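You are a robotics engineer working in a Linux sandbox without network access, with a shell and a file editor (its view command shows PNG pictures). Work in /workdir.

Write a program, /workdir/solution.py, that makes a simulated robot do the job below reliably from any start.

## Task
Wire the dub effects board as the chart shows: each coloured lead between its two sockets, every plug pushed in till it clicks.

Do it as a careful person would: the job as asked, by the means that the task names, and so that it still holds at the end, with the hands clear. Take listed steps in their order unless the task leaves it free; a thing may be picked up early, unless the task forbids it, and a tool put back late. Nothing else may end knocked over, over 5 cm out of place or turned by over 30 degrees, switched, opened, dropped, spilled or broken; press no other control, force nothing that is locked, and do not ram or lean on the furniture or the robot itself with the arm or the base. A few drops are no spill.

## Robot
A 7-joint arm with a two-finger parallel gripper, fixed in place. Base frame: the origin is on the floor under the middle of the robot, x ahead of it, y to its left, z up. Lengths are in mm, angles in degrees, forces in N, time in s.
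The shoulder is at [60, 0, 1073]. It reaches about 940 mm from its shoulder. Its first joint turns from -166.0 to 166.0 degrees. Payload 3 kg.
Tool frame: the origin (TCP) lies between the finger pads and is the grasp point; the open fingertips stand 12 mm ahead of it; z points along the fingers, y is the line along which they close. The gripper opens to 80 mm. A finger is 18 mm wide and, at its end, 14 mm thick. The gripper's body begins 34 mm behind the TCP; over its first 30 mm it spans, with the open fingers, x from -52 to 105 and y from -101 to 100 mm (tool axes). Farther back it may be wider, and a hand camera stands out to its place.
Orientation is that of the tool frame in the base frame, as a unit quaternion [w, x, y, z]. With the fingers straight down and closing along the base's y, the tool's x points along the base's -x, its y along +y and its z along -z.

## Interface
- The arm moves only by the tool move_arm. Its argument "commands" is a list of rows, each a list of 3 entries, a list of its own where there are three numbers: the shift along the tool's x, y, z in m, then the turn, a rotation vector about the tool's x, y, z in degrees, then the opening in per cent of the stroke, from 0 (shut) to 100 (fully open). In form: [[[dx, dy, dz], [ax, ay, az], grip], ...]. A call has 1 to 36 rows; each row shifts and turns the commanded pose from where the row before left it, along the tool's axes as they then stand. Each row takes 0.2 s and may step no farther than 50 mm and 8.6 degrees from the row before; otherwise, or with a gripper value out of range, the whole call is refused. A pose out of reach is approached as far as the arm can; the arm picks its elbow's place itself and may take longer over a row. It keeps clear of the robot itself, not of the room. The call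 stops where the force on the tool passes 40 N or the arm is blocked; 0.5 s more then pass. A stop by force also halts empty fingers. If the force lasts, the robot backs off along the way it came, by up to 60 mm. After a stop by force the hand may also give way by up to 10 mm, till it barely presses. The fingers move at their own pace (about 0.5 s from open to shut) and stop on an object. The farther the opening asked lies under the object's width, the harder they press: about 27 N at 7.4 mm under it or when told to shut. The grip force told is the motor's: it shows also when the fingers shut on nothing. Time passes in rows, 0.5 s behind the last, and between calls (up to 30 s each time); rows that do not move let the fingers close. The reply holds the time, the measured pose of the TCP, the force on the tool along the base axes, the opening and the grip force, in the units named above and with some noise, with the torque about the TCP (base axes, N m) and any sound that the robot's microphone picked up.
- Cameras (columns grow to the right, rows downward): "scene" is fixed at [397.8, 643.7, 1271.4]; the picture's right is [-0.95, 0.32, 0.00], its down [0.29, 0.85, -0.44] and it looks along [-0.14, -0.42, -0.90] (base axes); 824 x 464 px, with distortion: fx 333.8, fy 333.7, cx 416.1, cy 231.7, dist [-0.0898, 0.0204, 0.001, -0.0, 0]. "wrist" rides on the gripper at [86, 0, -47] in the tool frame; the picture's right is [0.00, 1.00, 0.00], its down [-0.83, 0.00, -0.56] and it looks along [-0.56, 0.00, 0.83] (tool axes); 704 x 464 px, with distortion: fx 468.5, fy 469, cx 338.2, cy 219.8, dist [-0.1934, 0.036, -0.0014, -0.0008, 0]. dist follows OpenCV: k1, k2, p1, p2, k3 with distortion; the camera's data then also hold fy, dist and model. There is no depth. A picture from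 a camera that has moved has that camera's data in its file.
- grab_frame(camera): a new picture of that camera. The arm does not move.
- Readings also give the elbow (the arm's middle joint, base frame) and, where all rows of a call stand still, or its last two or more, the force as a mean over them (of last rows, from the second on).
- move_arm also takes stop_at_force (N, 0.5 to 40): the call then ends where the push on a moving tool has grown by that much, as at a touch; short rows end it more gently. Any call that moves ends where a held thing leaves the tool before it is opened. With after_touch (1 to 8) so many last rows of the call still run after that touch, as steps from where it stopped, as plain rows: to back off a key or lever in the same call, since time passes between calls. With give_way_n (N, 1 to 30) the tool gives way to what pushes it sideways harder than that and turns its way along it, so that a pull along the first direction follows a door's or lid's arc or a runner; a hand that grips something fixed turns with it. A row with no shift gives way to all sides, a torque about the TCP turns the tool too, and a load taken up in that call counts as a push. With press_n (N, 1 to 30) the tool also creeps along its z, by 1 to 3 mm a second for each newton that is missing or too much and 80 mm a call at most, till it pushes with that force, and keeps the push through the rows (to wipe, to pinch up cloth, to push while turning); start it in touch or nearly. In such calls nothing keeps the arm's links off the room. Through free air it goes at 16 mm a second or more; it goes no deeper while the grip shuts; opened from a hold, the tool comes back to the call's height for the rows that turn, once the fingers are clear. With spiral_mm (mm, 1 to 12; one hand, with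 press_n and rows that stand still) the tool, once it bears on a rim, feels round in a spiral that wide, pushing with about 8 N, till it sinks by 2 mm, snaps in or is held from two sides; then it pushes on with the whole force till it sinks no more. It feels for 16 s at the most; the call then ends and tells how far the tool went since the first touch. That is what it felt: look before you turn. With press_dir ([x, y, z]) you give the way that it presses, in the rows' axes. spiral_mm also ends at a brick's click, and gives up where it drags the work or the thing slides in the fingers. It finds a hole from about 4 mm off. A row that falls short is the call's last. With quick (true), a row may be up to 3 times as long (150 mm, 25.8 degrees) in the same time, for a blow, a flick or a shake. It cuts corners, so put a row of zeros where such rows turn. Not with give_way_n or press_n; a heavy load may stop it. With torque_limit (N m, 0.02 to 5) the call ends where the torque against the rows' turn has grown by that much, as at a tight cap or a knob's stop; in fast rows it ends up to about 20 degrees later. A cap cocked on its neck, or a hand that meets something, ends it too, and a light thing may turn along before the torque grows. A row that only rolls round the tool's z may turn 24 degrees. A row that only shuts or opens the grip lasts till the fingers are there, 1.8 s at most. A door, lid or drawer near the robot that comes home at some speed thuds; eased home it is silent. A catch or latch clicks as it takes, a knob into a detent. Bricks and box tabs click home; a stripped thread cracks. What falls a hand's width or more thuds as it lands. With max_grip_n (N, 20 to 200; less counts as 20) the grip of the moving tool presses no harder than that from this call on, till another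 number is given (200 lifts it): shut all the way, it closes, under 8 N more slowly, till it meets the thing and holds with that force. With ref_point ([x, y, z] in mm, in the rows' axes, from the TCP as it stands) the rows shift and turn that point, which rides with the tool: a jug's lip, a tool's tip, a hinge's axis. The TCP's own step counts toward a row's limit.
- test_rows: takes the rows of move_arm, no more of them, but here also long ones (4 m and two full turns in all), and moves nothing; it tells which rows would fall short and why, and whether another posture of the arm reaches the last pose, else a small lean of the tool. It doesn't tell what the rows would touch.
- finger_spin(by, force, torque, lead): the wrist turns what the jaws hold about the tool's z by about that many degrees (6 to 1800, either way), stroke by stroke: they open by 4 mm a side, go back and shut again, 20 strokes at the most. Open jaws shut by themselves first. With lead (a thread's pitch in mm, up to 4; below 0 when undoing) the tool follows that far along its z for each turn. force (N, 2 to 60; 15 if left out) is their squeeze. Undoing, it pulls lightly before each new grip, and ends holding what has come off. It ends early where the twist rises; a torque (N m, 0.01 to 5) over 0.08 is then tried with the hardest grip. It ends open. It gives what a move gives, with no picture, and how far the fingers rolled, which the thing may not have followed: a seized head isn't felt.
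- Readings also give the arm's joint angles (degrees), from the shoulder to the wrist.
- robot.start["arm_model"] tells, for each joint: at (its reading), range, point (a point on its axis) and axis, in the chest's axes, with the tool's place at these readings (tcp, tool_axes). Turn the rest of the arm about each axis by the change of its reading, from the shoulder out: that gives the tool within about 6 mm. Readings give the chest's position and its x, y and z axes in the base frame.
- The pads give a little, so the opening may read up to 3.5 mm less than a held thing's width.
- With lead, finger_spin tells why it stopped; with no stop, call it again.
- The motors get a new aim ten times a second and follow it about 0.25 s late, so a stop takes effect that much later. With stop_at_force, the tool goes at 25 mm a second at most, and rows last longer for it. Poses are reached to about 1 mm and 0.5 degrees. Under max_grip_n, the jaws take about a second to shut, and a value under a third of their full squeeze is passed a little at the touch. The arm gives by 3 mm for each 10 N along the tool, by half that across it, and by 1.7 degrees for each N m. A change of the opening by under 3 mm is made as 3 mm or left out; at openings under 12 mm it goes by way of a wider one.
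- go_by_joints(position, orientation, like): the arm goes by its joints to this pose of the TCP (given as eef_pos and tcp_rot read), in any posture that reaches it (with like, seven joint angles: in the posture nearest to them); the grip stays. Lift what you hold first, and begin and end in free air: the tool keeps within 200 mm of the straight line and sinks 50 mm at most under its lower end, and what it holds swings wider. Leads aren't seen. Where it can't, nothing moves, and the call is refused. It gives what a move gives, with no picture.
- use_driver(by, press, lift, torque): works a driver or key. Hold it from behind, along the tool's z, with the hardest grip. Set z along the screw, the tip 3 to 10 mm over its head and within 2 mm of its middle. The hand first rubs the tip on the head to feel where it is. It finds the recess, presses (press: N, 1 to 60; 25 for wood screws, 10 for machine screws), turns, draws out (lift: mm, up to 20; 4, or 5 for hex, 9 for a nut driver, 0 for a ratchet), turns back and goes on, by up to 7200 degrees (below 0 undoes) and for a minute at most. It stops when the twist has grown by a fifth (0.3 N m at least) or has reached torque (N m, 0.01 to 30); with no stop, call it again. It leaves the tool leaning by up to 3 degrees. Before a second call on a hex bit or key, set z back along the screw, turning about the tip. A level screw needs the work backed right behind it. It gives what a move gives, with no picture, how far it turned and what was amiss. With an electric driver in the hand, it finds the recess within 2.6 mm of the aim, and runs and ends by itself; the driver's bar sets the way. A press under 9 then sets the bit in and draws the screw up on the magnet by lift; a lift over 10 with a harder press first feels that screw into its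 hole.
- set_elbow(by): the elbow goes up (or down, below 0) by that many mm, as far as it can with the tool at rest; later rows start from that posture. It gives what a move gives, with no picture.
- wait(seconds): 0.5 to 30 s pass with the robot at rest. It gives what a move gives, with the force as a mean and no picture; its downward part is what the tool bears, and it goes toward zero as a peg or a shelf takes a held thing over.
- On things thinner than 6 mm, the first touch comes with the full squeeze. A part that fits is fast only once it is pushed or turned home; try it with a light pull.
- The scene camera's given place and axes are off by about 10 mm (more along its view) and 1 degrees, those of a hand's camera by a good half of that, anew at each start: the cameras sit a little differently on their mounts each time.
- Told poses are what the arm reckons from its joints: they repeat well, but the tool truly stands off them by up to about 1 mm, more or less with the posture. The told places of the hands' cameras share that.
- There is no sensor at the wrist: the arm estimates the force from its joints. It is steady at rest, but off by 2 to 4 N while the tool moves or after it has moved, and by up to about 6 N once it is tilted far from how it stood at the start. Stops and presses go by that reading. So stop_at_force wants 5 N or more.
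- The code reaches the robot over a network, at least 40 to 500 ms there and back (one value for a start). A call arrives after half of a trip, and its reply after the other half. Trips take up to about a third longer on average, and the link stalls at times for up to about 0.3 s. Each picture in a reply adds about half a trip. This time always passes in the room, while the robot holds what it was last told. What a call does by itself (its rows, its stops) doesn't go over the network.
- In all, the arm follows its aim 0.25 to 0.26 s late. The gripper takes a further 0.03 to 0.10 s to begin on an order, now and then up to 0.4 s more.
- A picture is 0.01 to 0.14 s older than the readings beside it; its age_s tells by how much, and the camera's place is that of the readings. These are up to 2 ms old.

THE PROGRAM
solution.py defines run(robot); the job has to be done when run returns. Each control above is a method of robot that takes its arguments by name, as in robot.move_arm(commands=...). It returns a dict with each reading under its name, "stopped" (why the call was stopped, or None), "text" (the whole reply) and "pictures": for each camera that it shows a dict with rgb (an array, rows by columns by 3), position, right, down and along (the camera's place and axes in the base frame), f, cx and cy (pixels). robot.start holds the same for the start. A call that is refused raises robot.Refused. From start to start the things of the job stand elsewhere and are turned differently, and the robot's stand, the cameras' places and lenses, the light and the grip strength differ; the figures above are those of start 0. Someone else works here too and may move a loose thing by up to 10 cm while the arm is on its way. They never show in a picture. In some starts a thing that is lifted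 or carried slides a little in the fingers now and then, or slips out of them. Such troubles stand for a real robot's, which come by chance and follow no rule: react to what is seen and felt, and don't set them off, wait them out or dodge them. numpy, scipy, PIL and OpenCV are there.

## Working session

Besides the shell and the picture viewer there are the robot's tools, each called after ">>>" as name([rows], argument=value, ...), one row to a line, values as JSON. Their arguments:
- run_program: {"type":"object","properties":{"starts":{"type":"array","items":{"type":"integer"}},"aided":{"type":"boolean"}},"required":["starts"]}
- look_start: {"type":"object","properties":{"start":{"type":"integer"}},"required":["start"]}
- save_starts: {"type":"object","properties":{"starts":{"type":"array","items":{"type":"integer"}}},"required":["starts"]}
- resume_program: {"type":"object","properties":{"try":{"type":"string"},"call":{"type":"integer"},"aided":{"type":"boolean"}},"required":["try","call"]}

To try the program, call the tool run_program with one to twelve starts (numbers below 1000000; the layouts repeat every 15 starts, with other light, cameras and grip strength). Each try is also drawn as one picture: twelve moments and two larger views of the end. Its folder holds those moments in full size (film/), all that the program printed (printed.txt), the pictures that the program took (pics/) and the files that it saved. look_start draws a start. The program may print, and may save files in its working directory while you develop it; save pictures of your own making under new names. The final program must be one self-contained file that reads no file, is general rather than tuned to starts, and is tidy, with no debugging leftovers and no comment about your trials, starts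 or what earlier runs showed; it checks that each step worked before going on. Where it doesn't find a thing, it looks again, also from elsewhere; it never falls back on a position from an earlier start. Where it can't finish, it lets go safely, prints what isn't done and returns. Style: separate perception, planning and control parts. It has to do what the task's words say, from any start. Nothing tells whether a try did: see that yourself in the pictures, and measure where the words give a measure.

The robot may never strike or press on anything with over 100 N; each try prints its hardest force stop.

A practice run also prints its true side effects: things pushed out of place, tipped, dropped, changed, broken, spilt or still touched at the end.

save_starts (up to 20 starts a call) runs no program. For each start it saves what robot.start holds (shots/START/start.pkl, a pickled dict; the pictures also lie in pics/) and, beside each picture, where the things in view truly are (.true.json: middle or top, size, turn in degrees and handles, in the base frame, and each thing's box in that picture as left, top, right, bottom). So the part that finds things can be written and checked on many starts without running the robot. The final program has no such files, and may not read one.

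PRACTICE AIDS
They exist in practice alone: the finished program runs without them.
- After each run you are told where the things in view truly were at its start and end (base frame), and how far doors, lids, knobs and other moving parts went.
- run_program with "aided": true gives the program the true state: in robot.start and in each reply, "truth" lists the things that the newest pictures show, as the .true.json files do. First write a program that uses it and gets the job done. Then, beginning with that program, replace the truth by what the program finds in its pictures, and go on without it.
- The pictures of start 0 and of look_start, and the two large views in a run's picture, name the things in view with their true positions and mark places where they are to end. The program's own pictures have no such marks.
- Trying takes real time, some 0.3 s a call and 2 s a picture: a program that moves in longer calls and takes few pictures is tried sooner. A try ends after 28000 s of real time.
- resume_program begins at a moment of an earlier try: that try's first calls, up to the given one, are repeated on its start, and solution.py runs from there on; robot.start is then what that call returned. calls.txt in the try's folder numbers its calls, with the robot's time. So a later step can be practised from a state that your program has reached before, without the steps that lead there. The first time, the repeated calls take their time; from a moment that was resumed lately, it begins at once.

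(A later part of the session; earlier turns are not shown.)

```bash
cd /workdir && cat src/80_hand.py && cat src/70_arm.py
```

```text
# ------------------------------------------------------------------- control: handling a plug

FEEL_FORCE, BEND_FORCE, PUSH_FORCE = 9.0, 15.0, 21.0
EASING_DOWN = (20, 16, 13, 10, 7, 4.5, 2.8, 1.6, 0.7, 0)        # heights on the last stretch to a grasp
WIGGLES = ((1.5, 3.0), (2.5, 3.0), (3.0, 5.0))      # roll and pitch, from gentle to firm
# Ways out from under a cord that hangs on the hand: along its pull, away from the camera, and a twist.
ESCAPES = ((0, 75, 0), (20, 0, 0), (35, 20, 0), (20, 50, -30), (0, 40, 60), (60, 0, -30))
# Where a socket may be from where the pin is aimed: towards the camera, and to the side.
LIKELY_MISSES = ((0, 0), (-1.4, 2.3), (-1.4, -2.3), (2.7, 0), (-2.7, 0), (1.4, 2.3), (1.4, -2.3), (-5.2, 0), (5.2, 0))


class Hand:
    """The steps of handling a plug. Each checks its outcome and raises Setback if it isn't right."""

    def __init__(self, arm, board):
        self.arm, self.board = arm, board

    def z(self, height):
        return self.board.at[2] + height

    def go(self, goal):
        """Travel with an empty hand."""
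        if self.arm.aim.at[2] > self.z(FREE_TRAVEL - 20):
            self.arm.centre_elbow()
        if not self.arm.travel(goal, self.z(FREE_TRAVEL)):
            raise Setback("the arm didn't get there")

    def view(self, target, turned, lean, distance):
        """A picture of the target, from the robot's side of it but for `turned` degrees."""
        self.go(view_pose(target, self.board.yaw - 90 + turned, lean, distance))
        return self.arm.look()

    def check_carried(self, arrived=True):
        if not 12.0 < self.arm.gap < 15.3:
            raise Setback("the fingers don't hold just a plug's barrel")
        if not arrived:
            raise Setback("the plug's way was blocked")

    def carry(self, goal, height):
        self.withdraw(self.z(height))
        self.check_carried(self.arm.travel(goal, self.z(height), step=25))

    def carry_over(self, goal, first, last):
        """Carry the plug along a slope between two heights, and from there straight down to the goal."""
        self.carry(goal.raised_to(self.z(last)), first)
        self.check_carried(self.arm.move(goal, step=25))

    def measure_grip(self, colour, expected, spread):
        """The held plug in the tool frame, from pictures at two or, in doubt, three heights."""
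        views = [self.arm.look().seen_from(self.arm.pose)]
        for _ in range(2):
            self.withdraw(self.arm.aim.at[2] + 25)
            self.check_carried()
            views.append(self.arm.look().seen_from(self.arm.pose))
            held = held_plug(views, colour, expected, np.array(spread))
            if held.score > 1.08:
                break
        if held.score < 0.6:
            raise Setback("the held plug isn't seen clearly")
        return held

    def hover(self, grasp, height):
        """Go above the grasp with the fingers open for it."""
        self.arm.opening = grasp.opening
        above = grasp.pose.shifted(UP * height)
        if np.linalg.norm((above.at - self.arm.aim.at)[:2]) > 25:
            self.go(above)
        elif not self.arm.travel(above, self.arm.aim.at[2]):
            raise Setback("the arm didn't get there")

    def ease_down(self, grasp):
        """Lower the fingers to the grasp, bending a cord that arches under them; returns the height to aim at."""
        arm = self.arm
        arm.move(grasp.entry.shifted(25 * UP), step=15)
        arm.move(*[grasp.entry.shifted(UP * height) for height in EASING_DOWN], stop_at_force=7)
        for _ in range(10):
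            short, give = arm.pose.at[2] - grasp.entry.at[2], max(arm.pose.at[2] - arm.aim.at[2] - 1.0, 0.0)
            if short < grasp.leeway:
                return max(short, 0.0) + 0.7 - give
            if arm.force[2] > BEND_FORCE - 2:
                break
            arm.bear(BEND_FORCE)
        raise Setback("something is in the fingers' way")

    def pick(self, grasp):
        """Ease the fingers down and round the plug, shut them and lift it off; returns where they shut."""
        arm, height = self.arm, self.ease_down(grasp)
        entry, pose = grasp.entry.shifted(UP * height), grasp.pose.shifted(UP * height)
        if np.linalg.norm(entry.at - pose.at) > 1:
            # The fingertips mustn't drag on the table, nor ride up on a barrel that they shove.
            z = entry.at[2] + (-0.7 if grasp.shove.any() else 1.3)
            across = [each.shifted(UP * (z - each.at[2])) for each in (entry, entry, pose)]
            arm.move(*across, step=3, stop_at_force=10)
        if np.linalg.norm((arm.pose.at - pose.at)[:2]) > 4 or not arm.move(pose, step=2, stop_at_force=10):
            raise Setback("something is in the fingers' way")
        if not arm.open_to(0.0):
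            arm.rise(1.0)
            arm.rest()
        self.check_carried()
        shut_at = arm.pose
        self.check_carried(arm.rise(40, step=15))
        return shut_at

    def swing_upright(self, held, side, height):
        """Turn the plug between the pads by easing its tip against the outer pedal's wall."""
        arm, path = self.arm, pivot_path(self.board, held, side)
        outward = -level(self.board.inward(side))
        self.carry(path[0].shifted(12 * outward + 30 * UP), height)
        self.check_carried(arm.move(path[0].shifted(12 * outward), step=15))
        self.check_carried(arm.move(*path, step=3, swing=3))
        self.check_carried(arm.move(arm.aim.shifted(10 * outward), arm.aim.shifted(10 * outward + 15 * UP), step=8))

    def lay_out(self, side, hanging, *descent):
        """Let the lead hang, then bring the plug over its socket so that the other one lands on the table."""
        arm, board = self.arm, self.board
        self.withdraw(self.z(FREE_TRAVEL))
        here = np.sign(board.local(arm.aim.at)[0])
        if here == side:
            path = turning_path(arm.aim, hanging, arm.joints[6])
        else:
            start = Pose(board.point(here * 220, WALL_V, LEAD_CLEARS_BOARD), tool_axes(arm.aim.yaw))
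            across = Pose(board.point(side * 220, WALL_V, LEAD_CLEARS_BOARD), hanging.axes)
            path = [start, *turning_path(start, across, arm.joints[6]), hanging]
        self.check_carried(arm.glide(*path, step=22))
        self.check_carried(arm.rest(3))
        self.check_carried(arm.glide(*descent, step=15))

    def feed_pin(self, socket, held, yaw):
        """Lower the pin into the socket. If it meets the rim, lift it and try round about."""
        arm = self.arm

        def at(height, ahead=0.0, aside=0.0):
            pose = over_socket(self.board, socket, held, yaw, height)
            return pose.shifted(ahead * level(yaw) + aside * level(yaw + 90))

        self.check_carried(arm.travel(at(45), arm.aim.at[2], step=20))
        self.check_carried(arm.move(at(7), step=8, stop_at_force=10))
        arm.settle()
        for miss in LIKELY_MISSES:
            if arm.move(at(4, *miss), at(-11, *miss), step=2.5, stop_at_force=7):
                return
            for _ in range(3):      # on the rim's slope, the pin slips in as the hand gives way
                arm.bear(FEEL_FORCE)
                self.check_carried()
                if arm.pose.at[2] < at(-7.5).at[2]:
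                    return
            arm.move(at(5, *miss), step=5)
        raise Setback("the pin didn't find the socket")

    def wiggle(self, mouth, roll, pitch):
        """Swing the hand once round a narrow cone that stands on the socket's mouth."""
        aim = self.arm.aim
        cone = [aim.turned(aim.axes[:, 0], roll * sind(phase), mouth).turned(aim.axes[:, 1], pitch * cosd(phase), mouth)
                for phase in range(0, 361, 45)]
        self.arm.move(*cone, aim, swing=2.5)

    def push_home(self, socket, wiggles=WIGGLES):
        """Push the plug down its socket, wiggling it where it binds; True if it clicks."""
        arm, mouth = self.arm, self.board.socket(socket)
        wiggles, clicks, force = list(wiggles), arm.clicks, PUSH_FORCE
        for _ in range(24):
            before = arm.pose.at[2]
            arm.bear(force)
            binds = arm.clicks == clicks and arm.force[2] > force - 5 and arm.pose.at[2] > before - 0.7
            if arm.pose.at[2] < mouth[2] + FINGER_END + 5 or (binds and not wiggles):
                break
            if binds:
                self.wiggle(mouth, *wiggles.pop(0))
                force += 2.5        # cords under the hand take up some of the push
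            if arm.clicks > clicks:     # the click comes a little before the seat
                arm.bear(force)
                arm.bear(force)
                break
        arm.bear(3.0, most=9.0)
        return arm.clicks > clicks

    def grip_standing(self, socket, height, yaw):
        """From just above it, grip a plug that stands in a socket; returns it in the tool frame."""
        arm = self.arm
        arm.open_to(RELEASE_OPENING)
        grip = over_socket(self.board, socket, UPRIGHT, yaw, height - PIN_LENGTH)
        arm.move(grip, step=5, stop_at_force=15)
        if arm.pose.at[2] > grip.at[2] + 7:
            raise Setback("something is in the fingers' way")
        arm.open_to(0.0)
        self.check_carried()
        plug = standing_plug(self.board, socket, height).seen_from(arm.pose)
        return held_as(plug.swing, plug.reach, plug.offset)

    def pull_out(self, socket):
        """Draw the gripped plug straight out of its socket."""
        arm = self.arm
        for _ in range(16):
            if arm.pose.at[2] > self.board.socket(socket)[2] + 52:
                break
            arm.bear(-PUSH_FORCE)
        self.check_carried(arm.rise(50, step=8))

    def brush(self, start, stroke):
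        """Push a cord that lies at a socket aside with the held plug's pin, far enough for it to stay there."""
        arm = self.arm
        arm.move(start.shifted(12 * UP), step=8, stop_at_force=8)
        arm.move(start, step=2, stop_at_force=7)
        arm.move(arm.aim.shifted(stroke), step=3, stop_at_force=7)
        arm.rest(8)
        self.check_carried()

    def withdraw(self, top):
        """Rise to this height; where a lead hangs on the hand, draw the hand out from under it."""
        arm, pull = self.arm, np.zeros(3)
        for along, back, twist in ESCAPES:
            if arm.aim.at[2] >= top or arm.move(arm.aim.raised_to(top), step=25, stop_at_force=7):
                return
            if arm.opening == 0:
                self.check_carried()
            taut = arm.force
            arm.rise(-12, step=6, stop_at_force=7)
            pull += taut - arm.force
            way = along * level(heading(pull)) - back * level(arm.aim.yaw)
            out = Pose(arm.aim.at + way, tool_axes(arm.aim.yaw + twist))
            if abs(self.board.local(out.at)[0]) > PLATE_HALF_WIDTH + 50:        # here there is room to duck
                out = out.shifted(UP * min(self.z(DUCKED) - out.at[2], 0))
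            if above_ground(self.board, out.world(hand_points(arm.opening)), 10.0).min() > 10:
                arm.move(out, step=10, swing=6, stop_at_force=10)
        arm.move(arm.aim.raised_to(top), step=4)

    def release(self):
        """Let go of a standing plug; returns a close picture of it."""
        self.arm.open_to(RELEASE_OPENING)
        self.arm.rise(70, step=4, stop_at_force=6)
        view = self.arm.look()
        self.withdraw(self.z(FREE_TRAVEL))
        return view

    def put_down(self, place, height):
        """Carry whatever the fingers hold to a place on the table, `height` up or more, and leave it there."""
        arm = self.arm
        arm.move(arm.aim.raised_to(self.z(height)), step=20, stop_at_force=15)
        above = place.shifted(UP * min(arm.aim.at[2] - place.at[2], 75))
        trail = 0.5 * max(arm.aim.at[2] - self.z(FREE_TRAVEL), 0.0)       # so that a hanging lead isn't heaped
        outside = above.shifted(trail * np.sign(self.board.local(place.at)[0]) * self.board.axes[:, 0])
        arm.move(*arm.path_to(outside, arm.aim.at[2])[:-1], above, step=20)
        arm.move(place.shifted(4 * UP), step=3.5, stop_at_force=6)
        arm.open_to(45.0)
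        arm.rise(60, step=15)

# --------------------------------------------------------------------------- control: the arm

class Setback(Exception):
    """A step didn't work. The job goes on from what the pictures then show."""


TROUBLES = (Setback, ValueError, cv2.error)     # the last two: a fit to a picture that gives it no hold


class Arm:
    """Moves the tool through poses, keeping track of the pose that it was last told to hold."""

    MOST_ROWS = 36

    def __init__(self, robot):
        self.robot = robot
        self.reading = robot.start
        self.aim = self.pose
        self.opening = self.gap
        self.mount, self.table_colour = np.zeros(6), None
        self.heard = ""

    @property
    def pose(self):
        w, x, y, z = self.reading["tcp_rot"]
        return Pose(np.array(self.reading["eef_pos"], float), Rotation.from_quat([x, y, z, w]).as_matrix())

    @property
    def force(self):
        return np.array(self.reading["contact_force"], float)

    @property
    def gap(self):
        return float(self.reading["finger_gap"])

    @property
    def joints(self):
        return self.reading["joint angles"]

    @property
    def clicks(self):
        return self.heard.count("snap")

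    def steps(self, poses, step, swing):
        """The way from the aim through the poses, in steps of `step` mm and `swing` degrees at most."""
        way = [self.aim]
        for goal in poses:
            start = way[-1]
            spin = Rotation.from_matrix(start.axes.T @ goal.axes).as_rotvec()
            count = np.ceil(max(np.linalg.norm(goal.at - start.at) / step, np.degrees(np.linalg.norm(spin)) / swing, 1))
            for part in np.arange(1, count + 1) / count:
                axes = start.axes @ Rotation.from_rotvec(part * spin).as_matrix()
                way.append(Pose(start.at + part * (goal.at - start.at), axes))
        return way[1:]

    def send(self, way, **options):
        """One call along the way; False if something stopped the tool or it fell short."""
        rows = [[(start.local(end.at) / 1000).tolist(),
                 Rotation.from_matrix(start.axes.T @ end.axes).as_rotvec(degrees=True).tolist(),
                 min(self.opening / 0.8, 100.0)] for start, end in zip([self.aim] + way, way)]
        try:
            self.reading = self.robot.move_arm(commands=rows, **options)
        except self.robot.Refused as refusal:
            raise Setback(f"a move was refused ({refusal})") from refusal
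        self.heard += str(self.reading.get("heard") or "")
        give = 8 + 0.5 * np.linalg.norm(self.force)
        there = (not self.reading["stopped"] and "out of reach" not in self.reading["text"]
                 and np.linalg.norm(self.pose.at - way[-1].at) < give)
        self.aim = way[-1] if there else self.pose
        return there

    def move(self, *poses, step=40.0, swing=8.0, **options):
        way = self.steps(poses, step, swing)
        calls = [way[first:first + self.MOST_ROWS] for first in range(0, len(way), self.MOST_ROWS)]
        return all(self.send(call, **options) for call in calls)

    def rise(self, by, **options):
        return self.move(self.aim.shifted(UP * by), **options)

    def glide(self, *poses, step):
        """Go through the poses with a gentle start and stop, so that a hanging lead doesn't swing."""
        fine, way, done = self.steps(poses, 1.0, 7.0 / step), [], 0.0
        while done < len(fine):
            done += min(step, step * (len(way) + 1) / 6, np.sqrt(step / 3 * (len(fine) - done)) + 0.3)
            way.append(fine[int(np.clip(done - 1, 0, len(fine) - 1))])
        return self.move(*way, step=45.0, swing=8.5)

    def path_to(self, goal, z):
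        """Poses that lead up to the height z, across, and down to the goal."""
        start = self.aim.raised_to(z)
        return [start, *turning_path(start, goal.raised_to(z), self.joints[6]), goal]

    def travel(self, goal, z, **options):
        return self.move(*self.path_to(goal, z), goal, **options)

    def rest(self, rows=1, **options):
        return self.send([self.aim] * rows, **options)

    def open_to(self, gap):
        self.opening = gap
        return self.rest()

    def settle(self):
        """In free air: come to rest and count from there, which takes the arm's small lag out."""
        self.rest()
        self.aim = self.pose

    def bear(self, force, most=4.0):
        """One step towards bearing down with this force, or pulling if it is below 0, giving way sideways."""
        sideways = np.clip(SIDE_GIVE * self.force[:2], -1.5, 1.5)
        self.move(self.aim.shifted(np.r_[sideways, np.clip(AXIAL_GIVE * (self.force[2] - force), -most, most)]))

    def centre_elbow(self):
        """In free air: bring an elbow that has drifted to the side back over the line to the tool."""
        if abs(self.joints[2]) > 27:
            like = [heading(self.aim.at - SHOULDER_AT), 20.0, 0.0, 110.0, 0.0, 55.0, wrist_angle(self.aim)]
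            with suppress(self.robot.Refused):
                self.reading = self.robot.go_by_joints(position=self.reading["eef_pos"],
                                                       orientation=self.reading["tcp_rot"], like=like)
                self.aim = self.pose

    def look(self, camera="wrist"):
        picture = self.robot.grab_frame(camera=camera)["pictures"][camera]
        return View(picture, self.mount, self.table_colour) if camera == "wrist" else View(picture)
```

```bash
cd /workdir && cat src/60_plan.py && cat src/00_head.py
```

```text
# ----------------------------------------------------------------------------------- planning

# Heights of the TCP over the board's top.
DUCKED, LOW_CARRY, OVER_LOOPS, FREE_TRAVEL = 28, 80, 140, 210
LEAD_LANDS, LEAD_HANGS, LEAD_CLEARS_BOARD = 255, 345, 430
OVER_CORDS = 2 * CORD_RADIUS + 0.3      # of the fingertips over the ground

# The board's solid parts: u from, u to, v from, v to, top.
BLOCKS = ([(-PLATE_HALF_WIDTH, PLATE_HALF_WIDTH, PLATE_FRONT, PLATE_BACK, PLATE_TOP),
           (-MIXER_HALF_WIDTH, MIXER_HALF_WIDTH, MIXER_FRONT, MIXER_BACK, 0)]
          + [(u - PEDAL_HALF_WIDTH, u + PEDAL_HALF_WIDTH, PEDAL_FRONT, PEDAL_BACK, 0) for u in PEDAL_U]
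          + [(u - SWITCH_RADIUS, u + SWITCH_RADIUS, SWITCH_V - SWITCH_RADIUS, SWITCH_V + SWITCH_RADIUS, SWITCH_HEIGHT)
             for u in PEDAL_U])
# A plug as a row of balls: distance from the tip, radius.
PLUG_BALLS = np.array([(s, PIN_RADIUS) for s in (3, 9, 15, 21, 27)] + [(s, BARREL_RADIUS) for s in (35, 42, 50, 58)]
                      + [(s, BOOT_RADIUS) for s in (67, 73)])


def above_ground(board, points, margin=0.0):
    """How high points are over the table, the board and the chart, each grown sideways by `margin`."""
    u, v, height = np.moveaxis(board.local(points), -1, 0)
    ground = TABLE_TOP + np.maximum(v - CHART_FOOT, 0) * CHART_SLOPE * (np.abs(u) < CHART_HALF_WIDTH)
    for left, right, front, back, top in BLOCKS:
        within = (u > left - margin) & (u < right + margin) & (v > front - margin) & (v < back + margin)
        ground = np.where(within, np.maximum(ground, top), ground)
    return height - ground


def from_plugs(plugs, points):
    """The least distance between the plugs and the points, with all that is straight above these."""
    if not plugs:
        return np.inf
    balls = np.concatenate([plug.at(PLUG_BALLS[:, 0]) for plug in plugs])
    apart = np.hypot(cdist(points[:, :2], balls[:, :2]), np.maximum(points[:, 2:] - balls[:, 2], 0))
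    return float(np.min(apart - np.tile(PLUG_BALLS[:, 1], len(plugs))))


def clutter(views, points):
    """The share of the points at which every view shows a lead."""
    shown = [np.max([view.unwarp(lead_mask(view, colour), points) for colour in COLOURS], axis=0) for view in views]
    return float(np.mean(np.min(shown, axis=0))) if views else 0.0


def face(xs, ys, z):
    return np.array([(x, y, z) for x in xs for y in ys], float)


def finger_ends(opening):
    """Points of the fingers' end faces in the tool frame."""
    ys = np.linspace(opening / 2, opening / 2 + FINGER_THICKNESS, 5)
    return face(np.linspace(-FINGER_HALF_WIDTH, FINGER_HALF_WIDTH, 5), np.r_[ys, -ys], FINGER_END)


def footprint(opening):
    """Points close together, in the tool frame, at which a cord would get under a finger or into the grip."""
    ys = np.linspace(BARREL_RADIUS + 3.5, opening / 2 + FINGER_THICKNESS + 1.5, 12)
    return face(np.linspace(-1, 1, 12) * (FINGER_HALF_WIDTH + 1.5), np.r_[ys, -ys], FINGER_END - CORD_RADIUS)


def hand_points(opening):
    """Points all over the side of the hand that faces the work, in the tool frame."""
    flanks = [face((-FINGER_HALF_WIDTH, 0, FINGER_HALF_WIDTH), np.array([-1, 1]) * (opening / 2 + 16 - z / 4), z)
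              for z in (4, -4, -12, -20, -28)]
    body = [face(np.linspace(x0, x1, int((x1 - x0) / 7) + 2), np.linspace(-half, half, int(half / 3.5) + 2), z)
            for x0, x1, half, z in HAND_FACES]
    return np.concatenate([finger_ends(opening)] + flanks + body)


def wrist_angle(pose):
    """About where the last joint stands at this pose."""
    return WRIST_MIDDLE + wrap(heading(pose.at - SHOULDER_AT) + 180.0 - pose.yaw - WRIST_MIDDLE)


def overreach(pose):
    """By how much the arm would be stretched too far at this pose."""
    x, y, z = pose.local(SHOULDER_AT)
    return max(0.0, np.hypot(np.hypot(x, y) - WRIST_OFFSET, z + HAND_LENGTH) - ARM_LENGTH)


def strain(pose):
    """The degrees by which the last joint would be too near its stop, plus the overreach."""
    return max(0.0, abs(wrist_angle(pose) - WRIST_MIDDLE) - WRIST_PLAY) + overreach(pose)


def drawn_into_reach(pose):
    return pose.shifted(overreach(pose) * level(heading(SHOULDER_AT - pose.at)))


def leant_into_reach(pose):
    return min((Pose(pose.at, tool_axes(pose.yaw, pose.lean + more)) for more in (0, 7, -7, 14, -14)), key=overreach)


def turning_path(start, goal, wrist):
    """Poses along a straight line that turn the way the last joint, now at `wrist`, has room to."""
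    now = wrist + wrap(wrist_angle(start) - wrist)
    spin = now - wrist_angle(goal) + wrap(heading(goal.at - SHOULDER_AT) - heading(start.at - SHOULDER_AT))
    return [Pose(start.at + part * (goal.at - start.at),
                 tool_axes(start.yaw + part * spin, start.lean + part * (goal.lean - start.lean)))
            for part in np.linspace(0, 1, int(abs(spin) // 60) + 2)[1:]]


def view_pose(target, yaw, lean, distance):
    """The tool's pose at which its camera looks at the target from this distance."""
    axes = tool_axes(yaw, lean)
    return drawn_into_reach(Pose(target - axes @ (CAMERA_AT + distance * CAMERA_LOOKS), axes))


@dataclass
class Grasp:
    """The fingers come down at `entry`, go across to `pose`, moving the plug by `shove`, and shut there.

    They still hold well if something stops them up to `leeway` above that.
    """
    entry: Pose
    pose: Pose
    shove: np.ndarray
    opening: float
    leeway: float
    cost: float = 0.0

    def likeness(self, other):
        """Up to 1 where the fingers of both grasps come down at the same places."""
        mine, theirs = (grasp.entry.world(face([0], np.array([-1, 1]) * (grasp.opening + FINGER_THICKNESS) / 2, 0))
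                        for grasp in (self, other))
        return float(np.mean(np.exp(-(cdist(mine, theirs).min(axis=1) / 12) ** 2)))


def lift_needed(board, hand, floor, *poses):
    """By how much the hand must be raised on its way through these poses, to keep its tips `floor` up."""
    way = np.linspace(poses[0].world(hand), poses[-1].world(hand), 2 * len(poses) - 1)
    return max(np.max(np.where(hand[:, 2] < FINGER_END, 2.5, floor) - above_ground(board, way, 2.0)), 0.5)


def plan_grasp(board, plug, others, views=(), failed=()):
    """The best grasp across the barrel with the camera on the pin's side; None if there's no room.

    Where something lies close beside the barrel, the fingers come down askew and turn the plug as
    they shut, or elsewhere along it and push the thing aside, or higher and shove the plug clear.
    If it lies on a cord, they stop short of that.
    """
    dip = float(np.degrees(np.arcsin(-plug.axis[2])))
    skews = sorted(range(-48, 49, 8), key=abs) if dip < 65 else range(-180, 180, 20)
    slides = (0, 12, 24, 36, 48, 60, 72, -12, -24, -36) if abs(dip) < 30 else (0,)
    shoves = (0, -12, 12, -24, 24) if abs(dip) < 30 else (0,)
    others = [other for other in others if np.linalg.norm(other.middle - plug.middle) < 200]
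    best = None
    for shove, skew, station, spare, floor in product(shoves, skews, (52, 55, 49), (13, 7), (0.2, OVER_CORDS)):
        slant = abs(skew) * (dip < 65)
        opening = (2 * BARREL_RADIUS + 2 * FINGER_HALF_WIDTH * sind(slant)) / cosd(slant) + spare
        over = Pose(plug.at(station), tool_axes(heading(plug.axis) + skew, max(min(dip + 5, 0), -35)))
        over = leant_into_reach(over) if overreach(over) else over
        pose = over.shifted(shove * over.axes[:, 1])
        awkward = (abs(skew) / 90 + slant / 11 + max(slant - 24, 0) / 10 + abs(station - 52 + slant / 16) / 6
                   + 0.5 * (spare < 10) + floor / 12 + 2 * (shove != 0) + abs(shove) / 12 + strain(pose) / 3)
        if best and awkward > best.cost:
            continue
        hand = hand_points(opening)
        lift = lift_needed(board, hand, floor, pose)
        if lift > (7.0 if floor == OVER_CORDS else 8.5):
            continue
        body_room = from_plugs(others, pose.world(hand[hand[:, 2] < -25]) + UP * lift)
        for slide in (0,) if shove else slides:
            entry = over.shifted(slide * level(heading(plug.axis)))
            entry_lift = lift_needed(board, hand, floor, entry, pose)
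            grasp = Grasp(entry.shifted(UP * entry_lift), pose.shifted(UP * lift), pose.at - over.at,
                          opening, max(7 - entry_lift, 3.0))
            room = min(body_room, from_plugs(others, grasp.entry.world(hand)))
            if room < -0.5 or entry_lift > (15.5 if shove else lift + 0.1):
                continue
            cords = clutter(views, grasp.entry.world(footprint(opening)))
            grasp.cost = (awkward + max(lift - 5.5, 0) + (slide != 0) + abs(slide) / 25 + 1.5 * max(3 - room, 0)
                          + (4 * ramp(cords, 0.005, 0.05) + 12 * cords) * (0.15 if floor == OVER_CORDS else 1.0)
                          + 4 * sum(map(grasp.likeness, failed)))
            if best is None or grasp.cost < best.cost:
                best = grasp
    return best


UPRIGHT = held_as(0.0, 52.0, 0.0)       # a plug in the middle of the pads, along the fingers
NEARLY_UPRIGHT = 14.0                   # the swing up to which a lean of the hand makes up for it


def when_swung(held):
    """How a held plug is likely to sit once it is swung upright: it creeps away from the camera."""
    part, spare = sind(held.swing), held.reach - UPRIGHT.reach
    return held_as(4.2 - 0.85 * np.clip(spare, -6, 6) * part, held.reach + (1.4 - held.offset) * part,
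                   held.offset + (0.16 * spare - 0.25 * held.offset - 6.2) * part)


def sits_well(held):
    """Whether the held plug lies well enough between the pads to be pushed, or to be swung first."""
    if held.swing < NEARLY_UPRIGHT:
        return 39 < held.reach < 64 and held.swing > -20 and -9.5 < held.offset < 8
    swung = when_swung(held)
    return 45 < held.reach < 61.5 and 43 < swung.reach < 60 and held.swing < 110 and -9.5 < swung.offset < 8


# A held plug is swung upright along this course. Each step gives its swing in the tool and the
# tool's lean; together they set how steeply the plug points at the wall.
PIVOT_SWINGS = (-4, 8, 25, 40, 60, 75, 100)
PIVOT_LEANS = (-20, -10, 0, 10, 20, 25, 25)
WALL_U, WALL_V, WALL_DEPTH = PEDAL_U[-1] + PEDAL_HALF_WIDTH, -35.0, 7.0


def pivot_path(board, held, side):
    """Poses that keep the held plug's tip on the outer pedal's wall while the hand goes over it."""
    inward, grip = level(board.inward(side)), held.at(held.reach)
    ball = board.point(side * WALL_U, WALL_V, -WALL_DEPTH) - inward * (PIN_RADIUS - 1)
    poses = []
    for swing in np.linspace(held.swing, PIVOT_SWINGS[0], int(held.swing // 8) + 3):
        lean = np.interp(swing, PIVOT_SWINGS, PIVOT_LEANS)
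        axes = tool_axes(board.inward(side), lean)
        axis = axes @ [sind(swing), 0, cosd(swing)]
        poses.append(Pose(ball - axis * (held.reach - PIN_RADIUS) - axes @ grip, axes))
    return poses


def over_socket(board, socket, held, yaw, height):
    """The tool's pose at which the held plug stands upright with its tip `height` over the socket."""
    axes = tool_axes(yaw, held.swing)
    return Pose(board.socket(socket) + UP * height - axes @ held.tip, axes)


def plan_push(board, socket, held, standing, wanted, failed=()):
    """A yaw near the wanted one at which the hand has room to push the held plug home; None if there is none."""
    hand, options = hand_points(RELEASE_OPENING), []
    for twist in range(-165, 181, 15):
        yaw = wanted + twist
        pose = over_socket(board, socket, held, yaw, -PIN_LENGTH)
        points = pose.world(hand)
        room = min(from_plugs(standing, points), above_ground(board, points, 2.0).min() - 2)
        cost = (abs(twist) / 45 + max(2 - room, 0) + strain(pose) / 3
                + 0.7 * sum(abs(wrap(yaw - before)) < 25 for before in failed))
        if room > -2:
            options.append((cost, yaw))
    return min(options)[1] if options else None


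def headroom(board, anchor, point):
    """How high over a point a plug can be carried while its lead's other plug is in the anchor socket."""
    span = np.linalg.norm((point - board.socket(anchor))[:2])
    return float(np.clip(DUCKED + np.sqrt(max((EASY_SPAN - 15) ** 2 - span ** 2, 0)), OVER_LOOPS, FREE_TRAVEL))


def plan_carry(board, anchor, start, socket, standing):
    """The heights at which to set out and to arrive, such that the pin doesn't catch another lead's loop."""
    goal = board.socket(socket)
    if anchor is None or from_plugs(standing, np.linspace([*start[:2], goal[2]], goal, 8)) > 80:
        return OVER_LOOPS, OVER_LOOPS
    return min(headroom(board, anchor, start), headroom(board, anchor, goal)), headroom(board, anchor, goal)


def plan_brush(board, start, held, standing, before):
    """A level stroke on which the held plug meets nothing solid, unlike the strokes `before` it."""
    plug, hand = start.world(held.at(PLUG_BALLS[:, 0])), start.world(finger_ends(2 * BARREL_RADIUS))
    options = [(np.inf, 0, np.zeros(3))]
    for angle, length in product(range(0, 360, 30), (55, 40)):
        stroke = length * level(board.yaw + angle)
        plug_way, hand_way = (np.concatenate(np.linspace(part, part + stroke, 8)) for part in (plug, hand))
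        if (from_plugs(standing, plug_way) > BARREL_RADIUS + 4 and from_plugs(standing, hand_way) > 1
                and above_ground(board, plug_way, BARREL_RADIUS).min() > 1):
            repeats = sum(np.exp(2 * unit(stroke) @ unit(other)) for other in before)
            options.append((repeats - abs(sind(angle)) - length / 20, len(options), stroke))
    return min(options)[2]


def plan_anchor(sockets, lies):
    """Which socket to take first, and the side to which the rest of the lead is then laid out."""
    return min(product(sockets, (-1, 1)), key=lambda choice: 40 * (choice[1] != lies)
               + 4 * max(0, 50 - choice[1] * SOCKETS[choice[0]][0]) - 0.1 * choice[1] * SOCKETS[choice[0]][0])


def plan_order(wiring, lying):
    """The leads, given the u at which each lies, in the order in which to wire them.

    Those next to the board come first, but none whose first plug another lead would be laid out over.
    """
    anchors = {colour: plan_anchor(wiring[colour], np.sign(u)) for colour, u in lying.items()}

    def in_way_of(colour, other):
        (u, v), (other_u, other_v) = SOCKETS[anchors[colour][0]], SOCKETS[anchors[other][0]]
        return v == other_v and (u - other_u) * anchors[other][1] > 0

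    order = []
    while len(order) < len(lying):
        left = [colour for colour in lying if colour not in order]
        free = [colour for colour in left if not any(in_way_of(colour, other) for other in left)]
        order.append(min(free or left, key=lambda colour: abs(lying[colour])))
    return order + [colour for colour in COLOURS if colour not in order]


def lay_out_path(board, socket, side, farther, aside):
    """Poses from one at which the lead hangs free, by one at which its other plug lands, to the socket."""
    u, v = SOCKETS[socket]
    out, across = max(side * u + 140, 265) + farther, 0.3 * v + aside
    return [drawn_into_reach(Pose(board.point(*place), tool_axes(board.inward(side)))) for place in
            ((side * (out + 25), across, LEAD_HANGS), (side * out, across, LEAD_LANDS), (u, v, OVER_LOOPS))]


def plan_resting_place(board, now, picked_yaw, side, anchor, others, views):
    """A pose near the present one at which to put a plug down on free table.

    A cord loops if it is twisted and slack, so the plug is turned back and drawn away from the anchor.
    """
    hand, options = hand_points(45.0), []
    for u, v, yaw in product(range(240, 420, 25), range(-50, 111, 20), (picked_yaw, now.yaw, board.yaw - 90)):
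        pose = Pose(board.point(side * u, v, TABLE_TOP + FINGER_END), tool_axes(yaw))
        patch = pose.world(face(np.arange(-30, 56, 8), np.arange(-32, 33, 8), FINGER_END - CORD_RADIUS))
        stretch = 0 if anchor is None else np.linalg.norm(pose.at - board.socket(anchor)) - EASY_SPAN
        cost = (np.linalg.norm((pose.at - now.at)[:2]) / 100 + abs(wrap(yaw - picked_yaw)) / 60
                + max(stretch / 10, -stretch / 30) + strain(pose)
                + max(20 - from_plugs(others, patch), 0) / 5 + max(12 - from_plugs(others, pose.world(hand)), 0) / 3
                + 20 * np.mean(above_ground(board, patch, 8.0) < 0) + 30 * clutter(views, patch))
        options.append((cost, len(options), pose))
    return min(options)[2]
"""Wire a dub effects board with five patch leads, as its chart shows.

The plugs lie flat and the sockets face up, and the hand is too bulky to make that quarter turn
with one fixed grip. So each plug is taken from above, swung upright between the finger pads by
easing its tip against the side of a pedal or of the mixer, and then pushed home till it clicks.

Parts: shapes, geometry, perception, planning, control, and the job that ties them together.
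Lengths are in mm, angles in degrees, forces in N.
"""
from contextlib import suppress
from copy import copy
from dataclasses import dataclass
from itertools import product

import cv2
import numpy as np
from scipy.optimize import least_squares
from scipy.spatial.distance import cdist
from scipy.spatial.transform import Rotation

# ------------------------------------------------------------------------------------- shapes

COLOURS = ("red", "yellow", "green", "white", "blue")

# The board in its own frame: u runs along the pedals' sockets from SAMPLER to ECHO, v from the
# pedals to the mixer, and heights count from the common top of the pedals and the mixer.
SOCKETS = {
    "SAMPLER IN": (-158, 0), "SAMPLER OUT": (-118, 0), "FILTER IN": (-66, 0), "FILTER OUT": (-26, 0),
    "SIREN GATE": (26, 0), "SIREN OUT": (66, 0), "ECHO IN": (118, 0), "ECHO OUT": (158, 0),
    "CH 1": (-112, 80), "CH 2": (-56, 80), "CH 3": (0, 80), "SEND": (56, 80), "RETURN": (112, 80),
}
DIALS = [(u, 118) for u in (-112, -56, 0, 56, 112)]
PEDAL_U = (-138, -46, 46, 138)
PEDAL_HALF_WIDTH, PEDAL_FRONT, PEDAL_BACK = 39, -97, 19
MIXER_HALF_WIDTH, MIXER_FRONT, MIXER_BACK = 148, 43, 153
PLATE_HALF_WIDTH, PLATE_FRONT, PLATE_BACK, PLATE_TOP = 194, -110, 178, -30
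SWITCH_V, SWITCH_RADIUS, SWITCH_HEIGHT = -68, 8, 14
TABLE_TOP = -40
USUAL_TOP_HEIGHT = 770      # where the search for the board begins; the height is then measured
CHART_HALF_WIDTH, CHART_FOOT, CHART_SLOPE = 330, 185, 1.4       # the chart's stand, behind the mixer

# A plug, as radius over the distance from its tip: pin, barrel, boot.
PIN_LENGTH, PIN_RADIUS = 30.0, 3.17
BARREL_RADIUS, BOOT_RADIUS = 7.5, 4.5
PLUG_MIDDLE = 46.0
CORD_RADIUS = 2.4
EASY_SPAN = 220.0       # how far apart a lead's plugs can be without its cord pulling

# The robot: the hand camera's nominal place and line of sight, and the hand, in the tool frame.
CAMERA_AT = np.array([86.0, 0.0, -47.0])
CAMERA_LOOKS = np.array([-0.562, 0.0, 0.827])
GRIP_POINT = np.array([0.0, 0.0, 5.7])      # where a plug's axis crosses the pads
FINGER_HALF_WIDTH, FINGER_THICKNESS, FINGER_END = 9.0, 14.0, 12.0
HAND_FACES = ((-31, 31, 101, -34), (-52, -28, 20, -38), (74, 105, 14, -38))     # x from, x to, half y, z
RELEASE_OPENING = 24.0
SHOULDER_AT = np.array([60.0, 0.0, 1073.0])
ARM_LENGTH, WRIST_OFFSET, HAND_LENGTH = 705.0, 88.0, 210.0      # shoulder to wrist, to the tool's axis, to the TCP
WRIST_MIDDLE, WRIST_PLAY = -45.0, 152.0
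AXIAL_GIVE, SIDE_GIVE = 0.4, 0.25       # how far the arm yields to a newton

UP = np.array([0.0, 0.0, 1.0])
```

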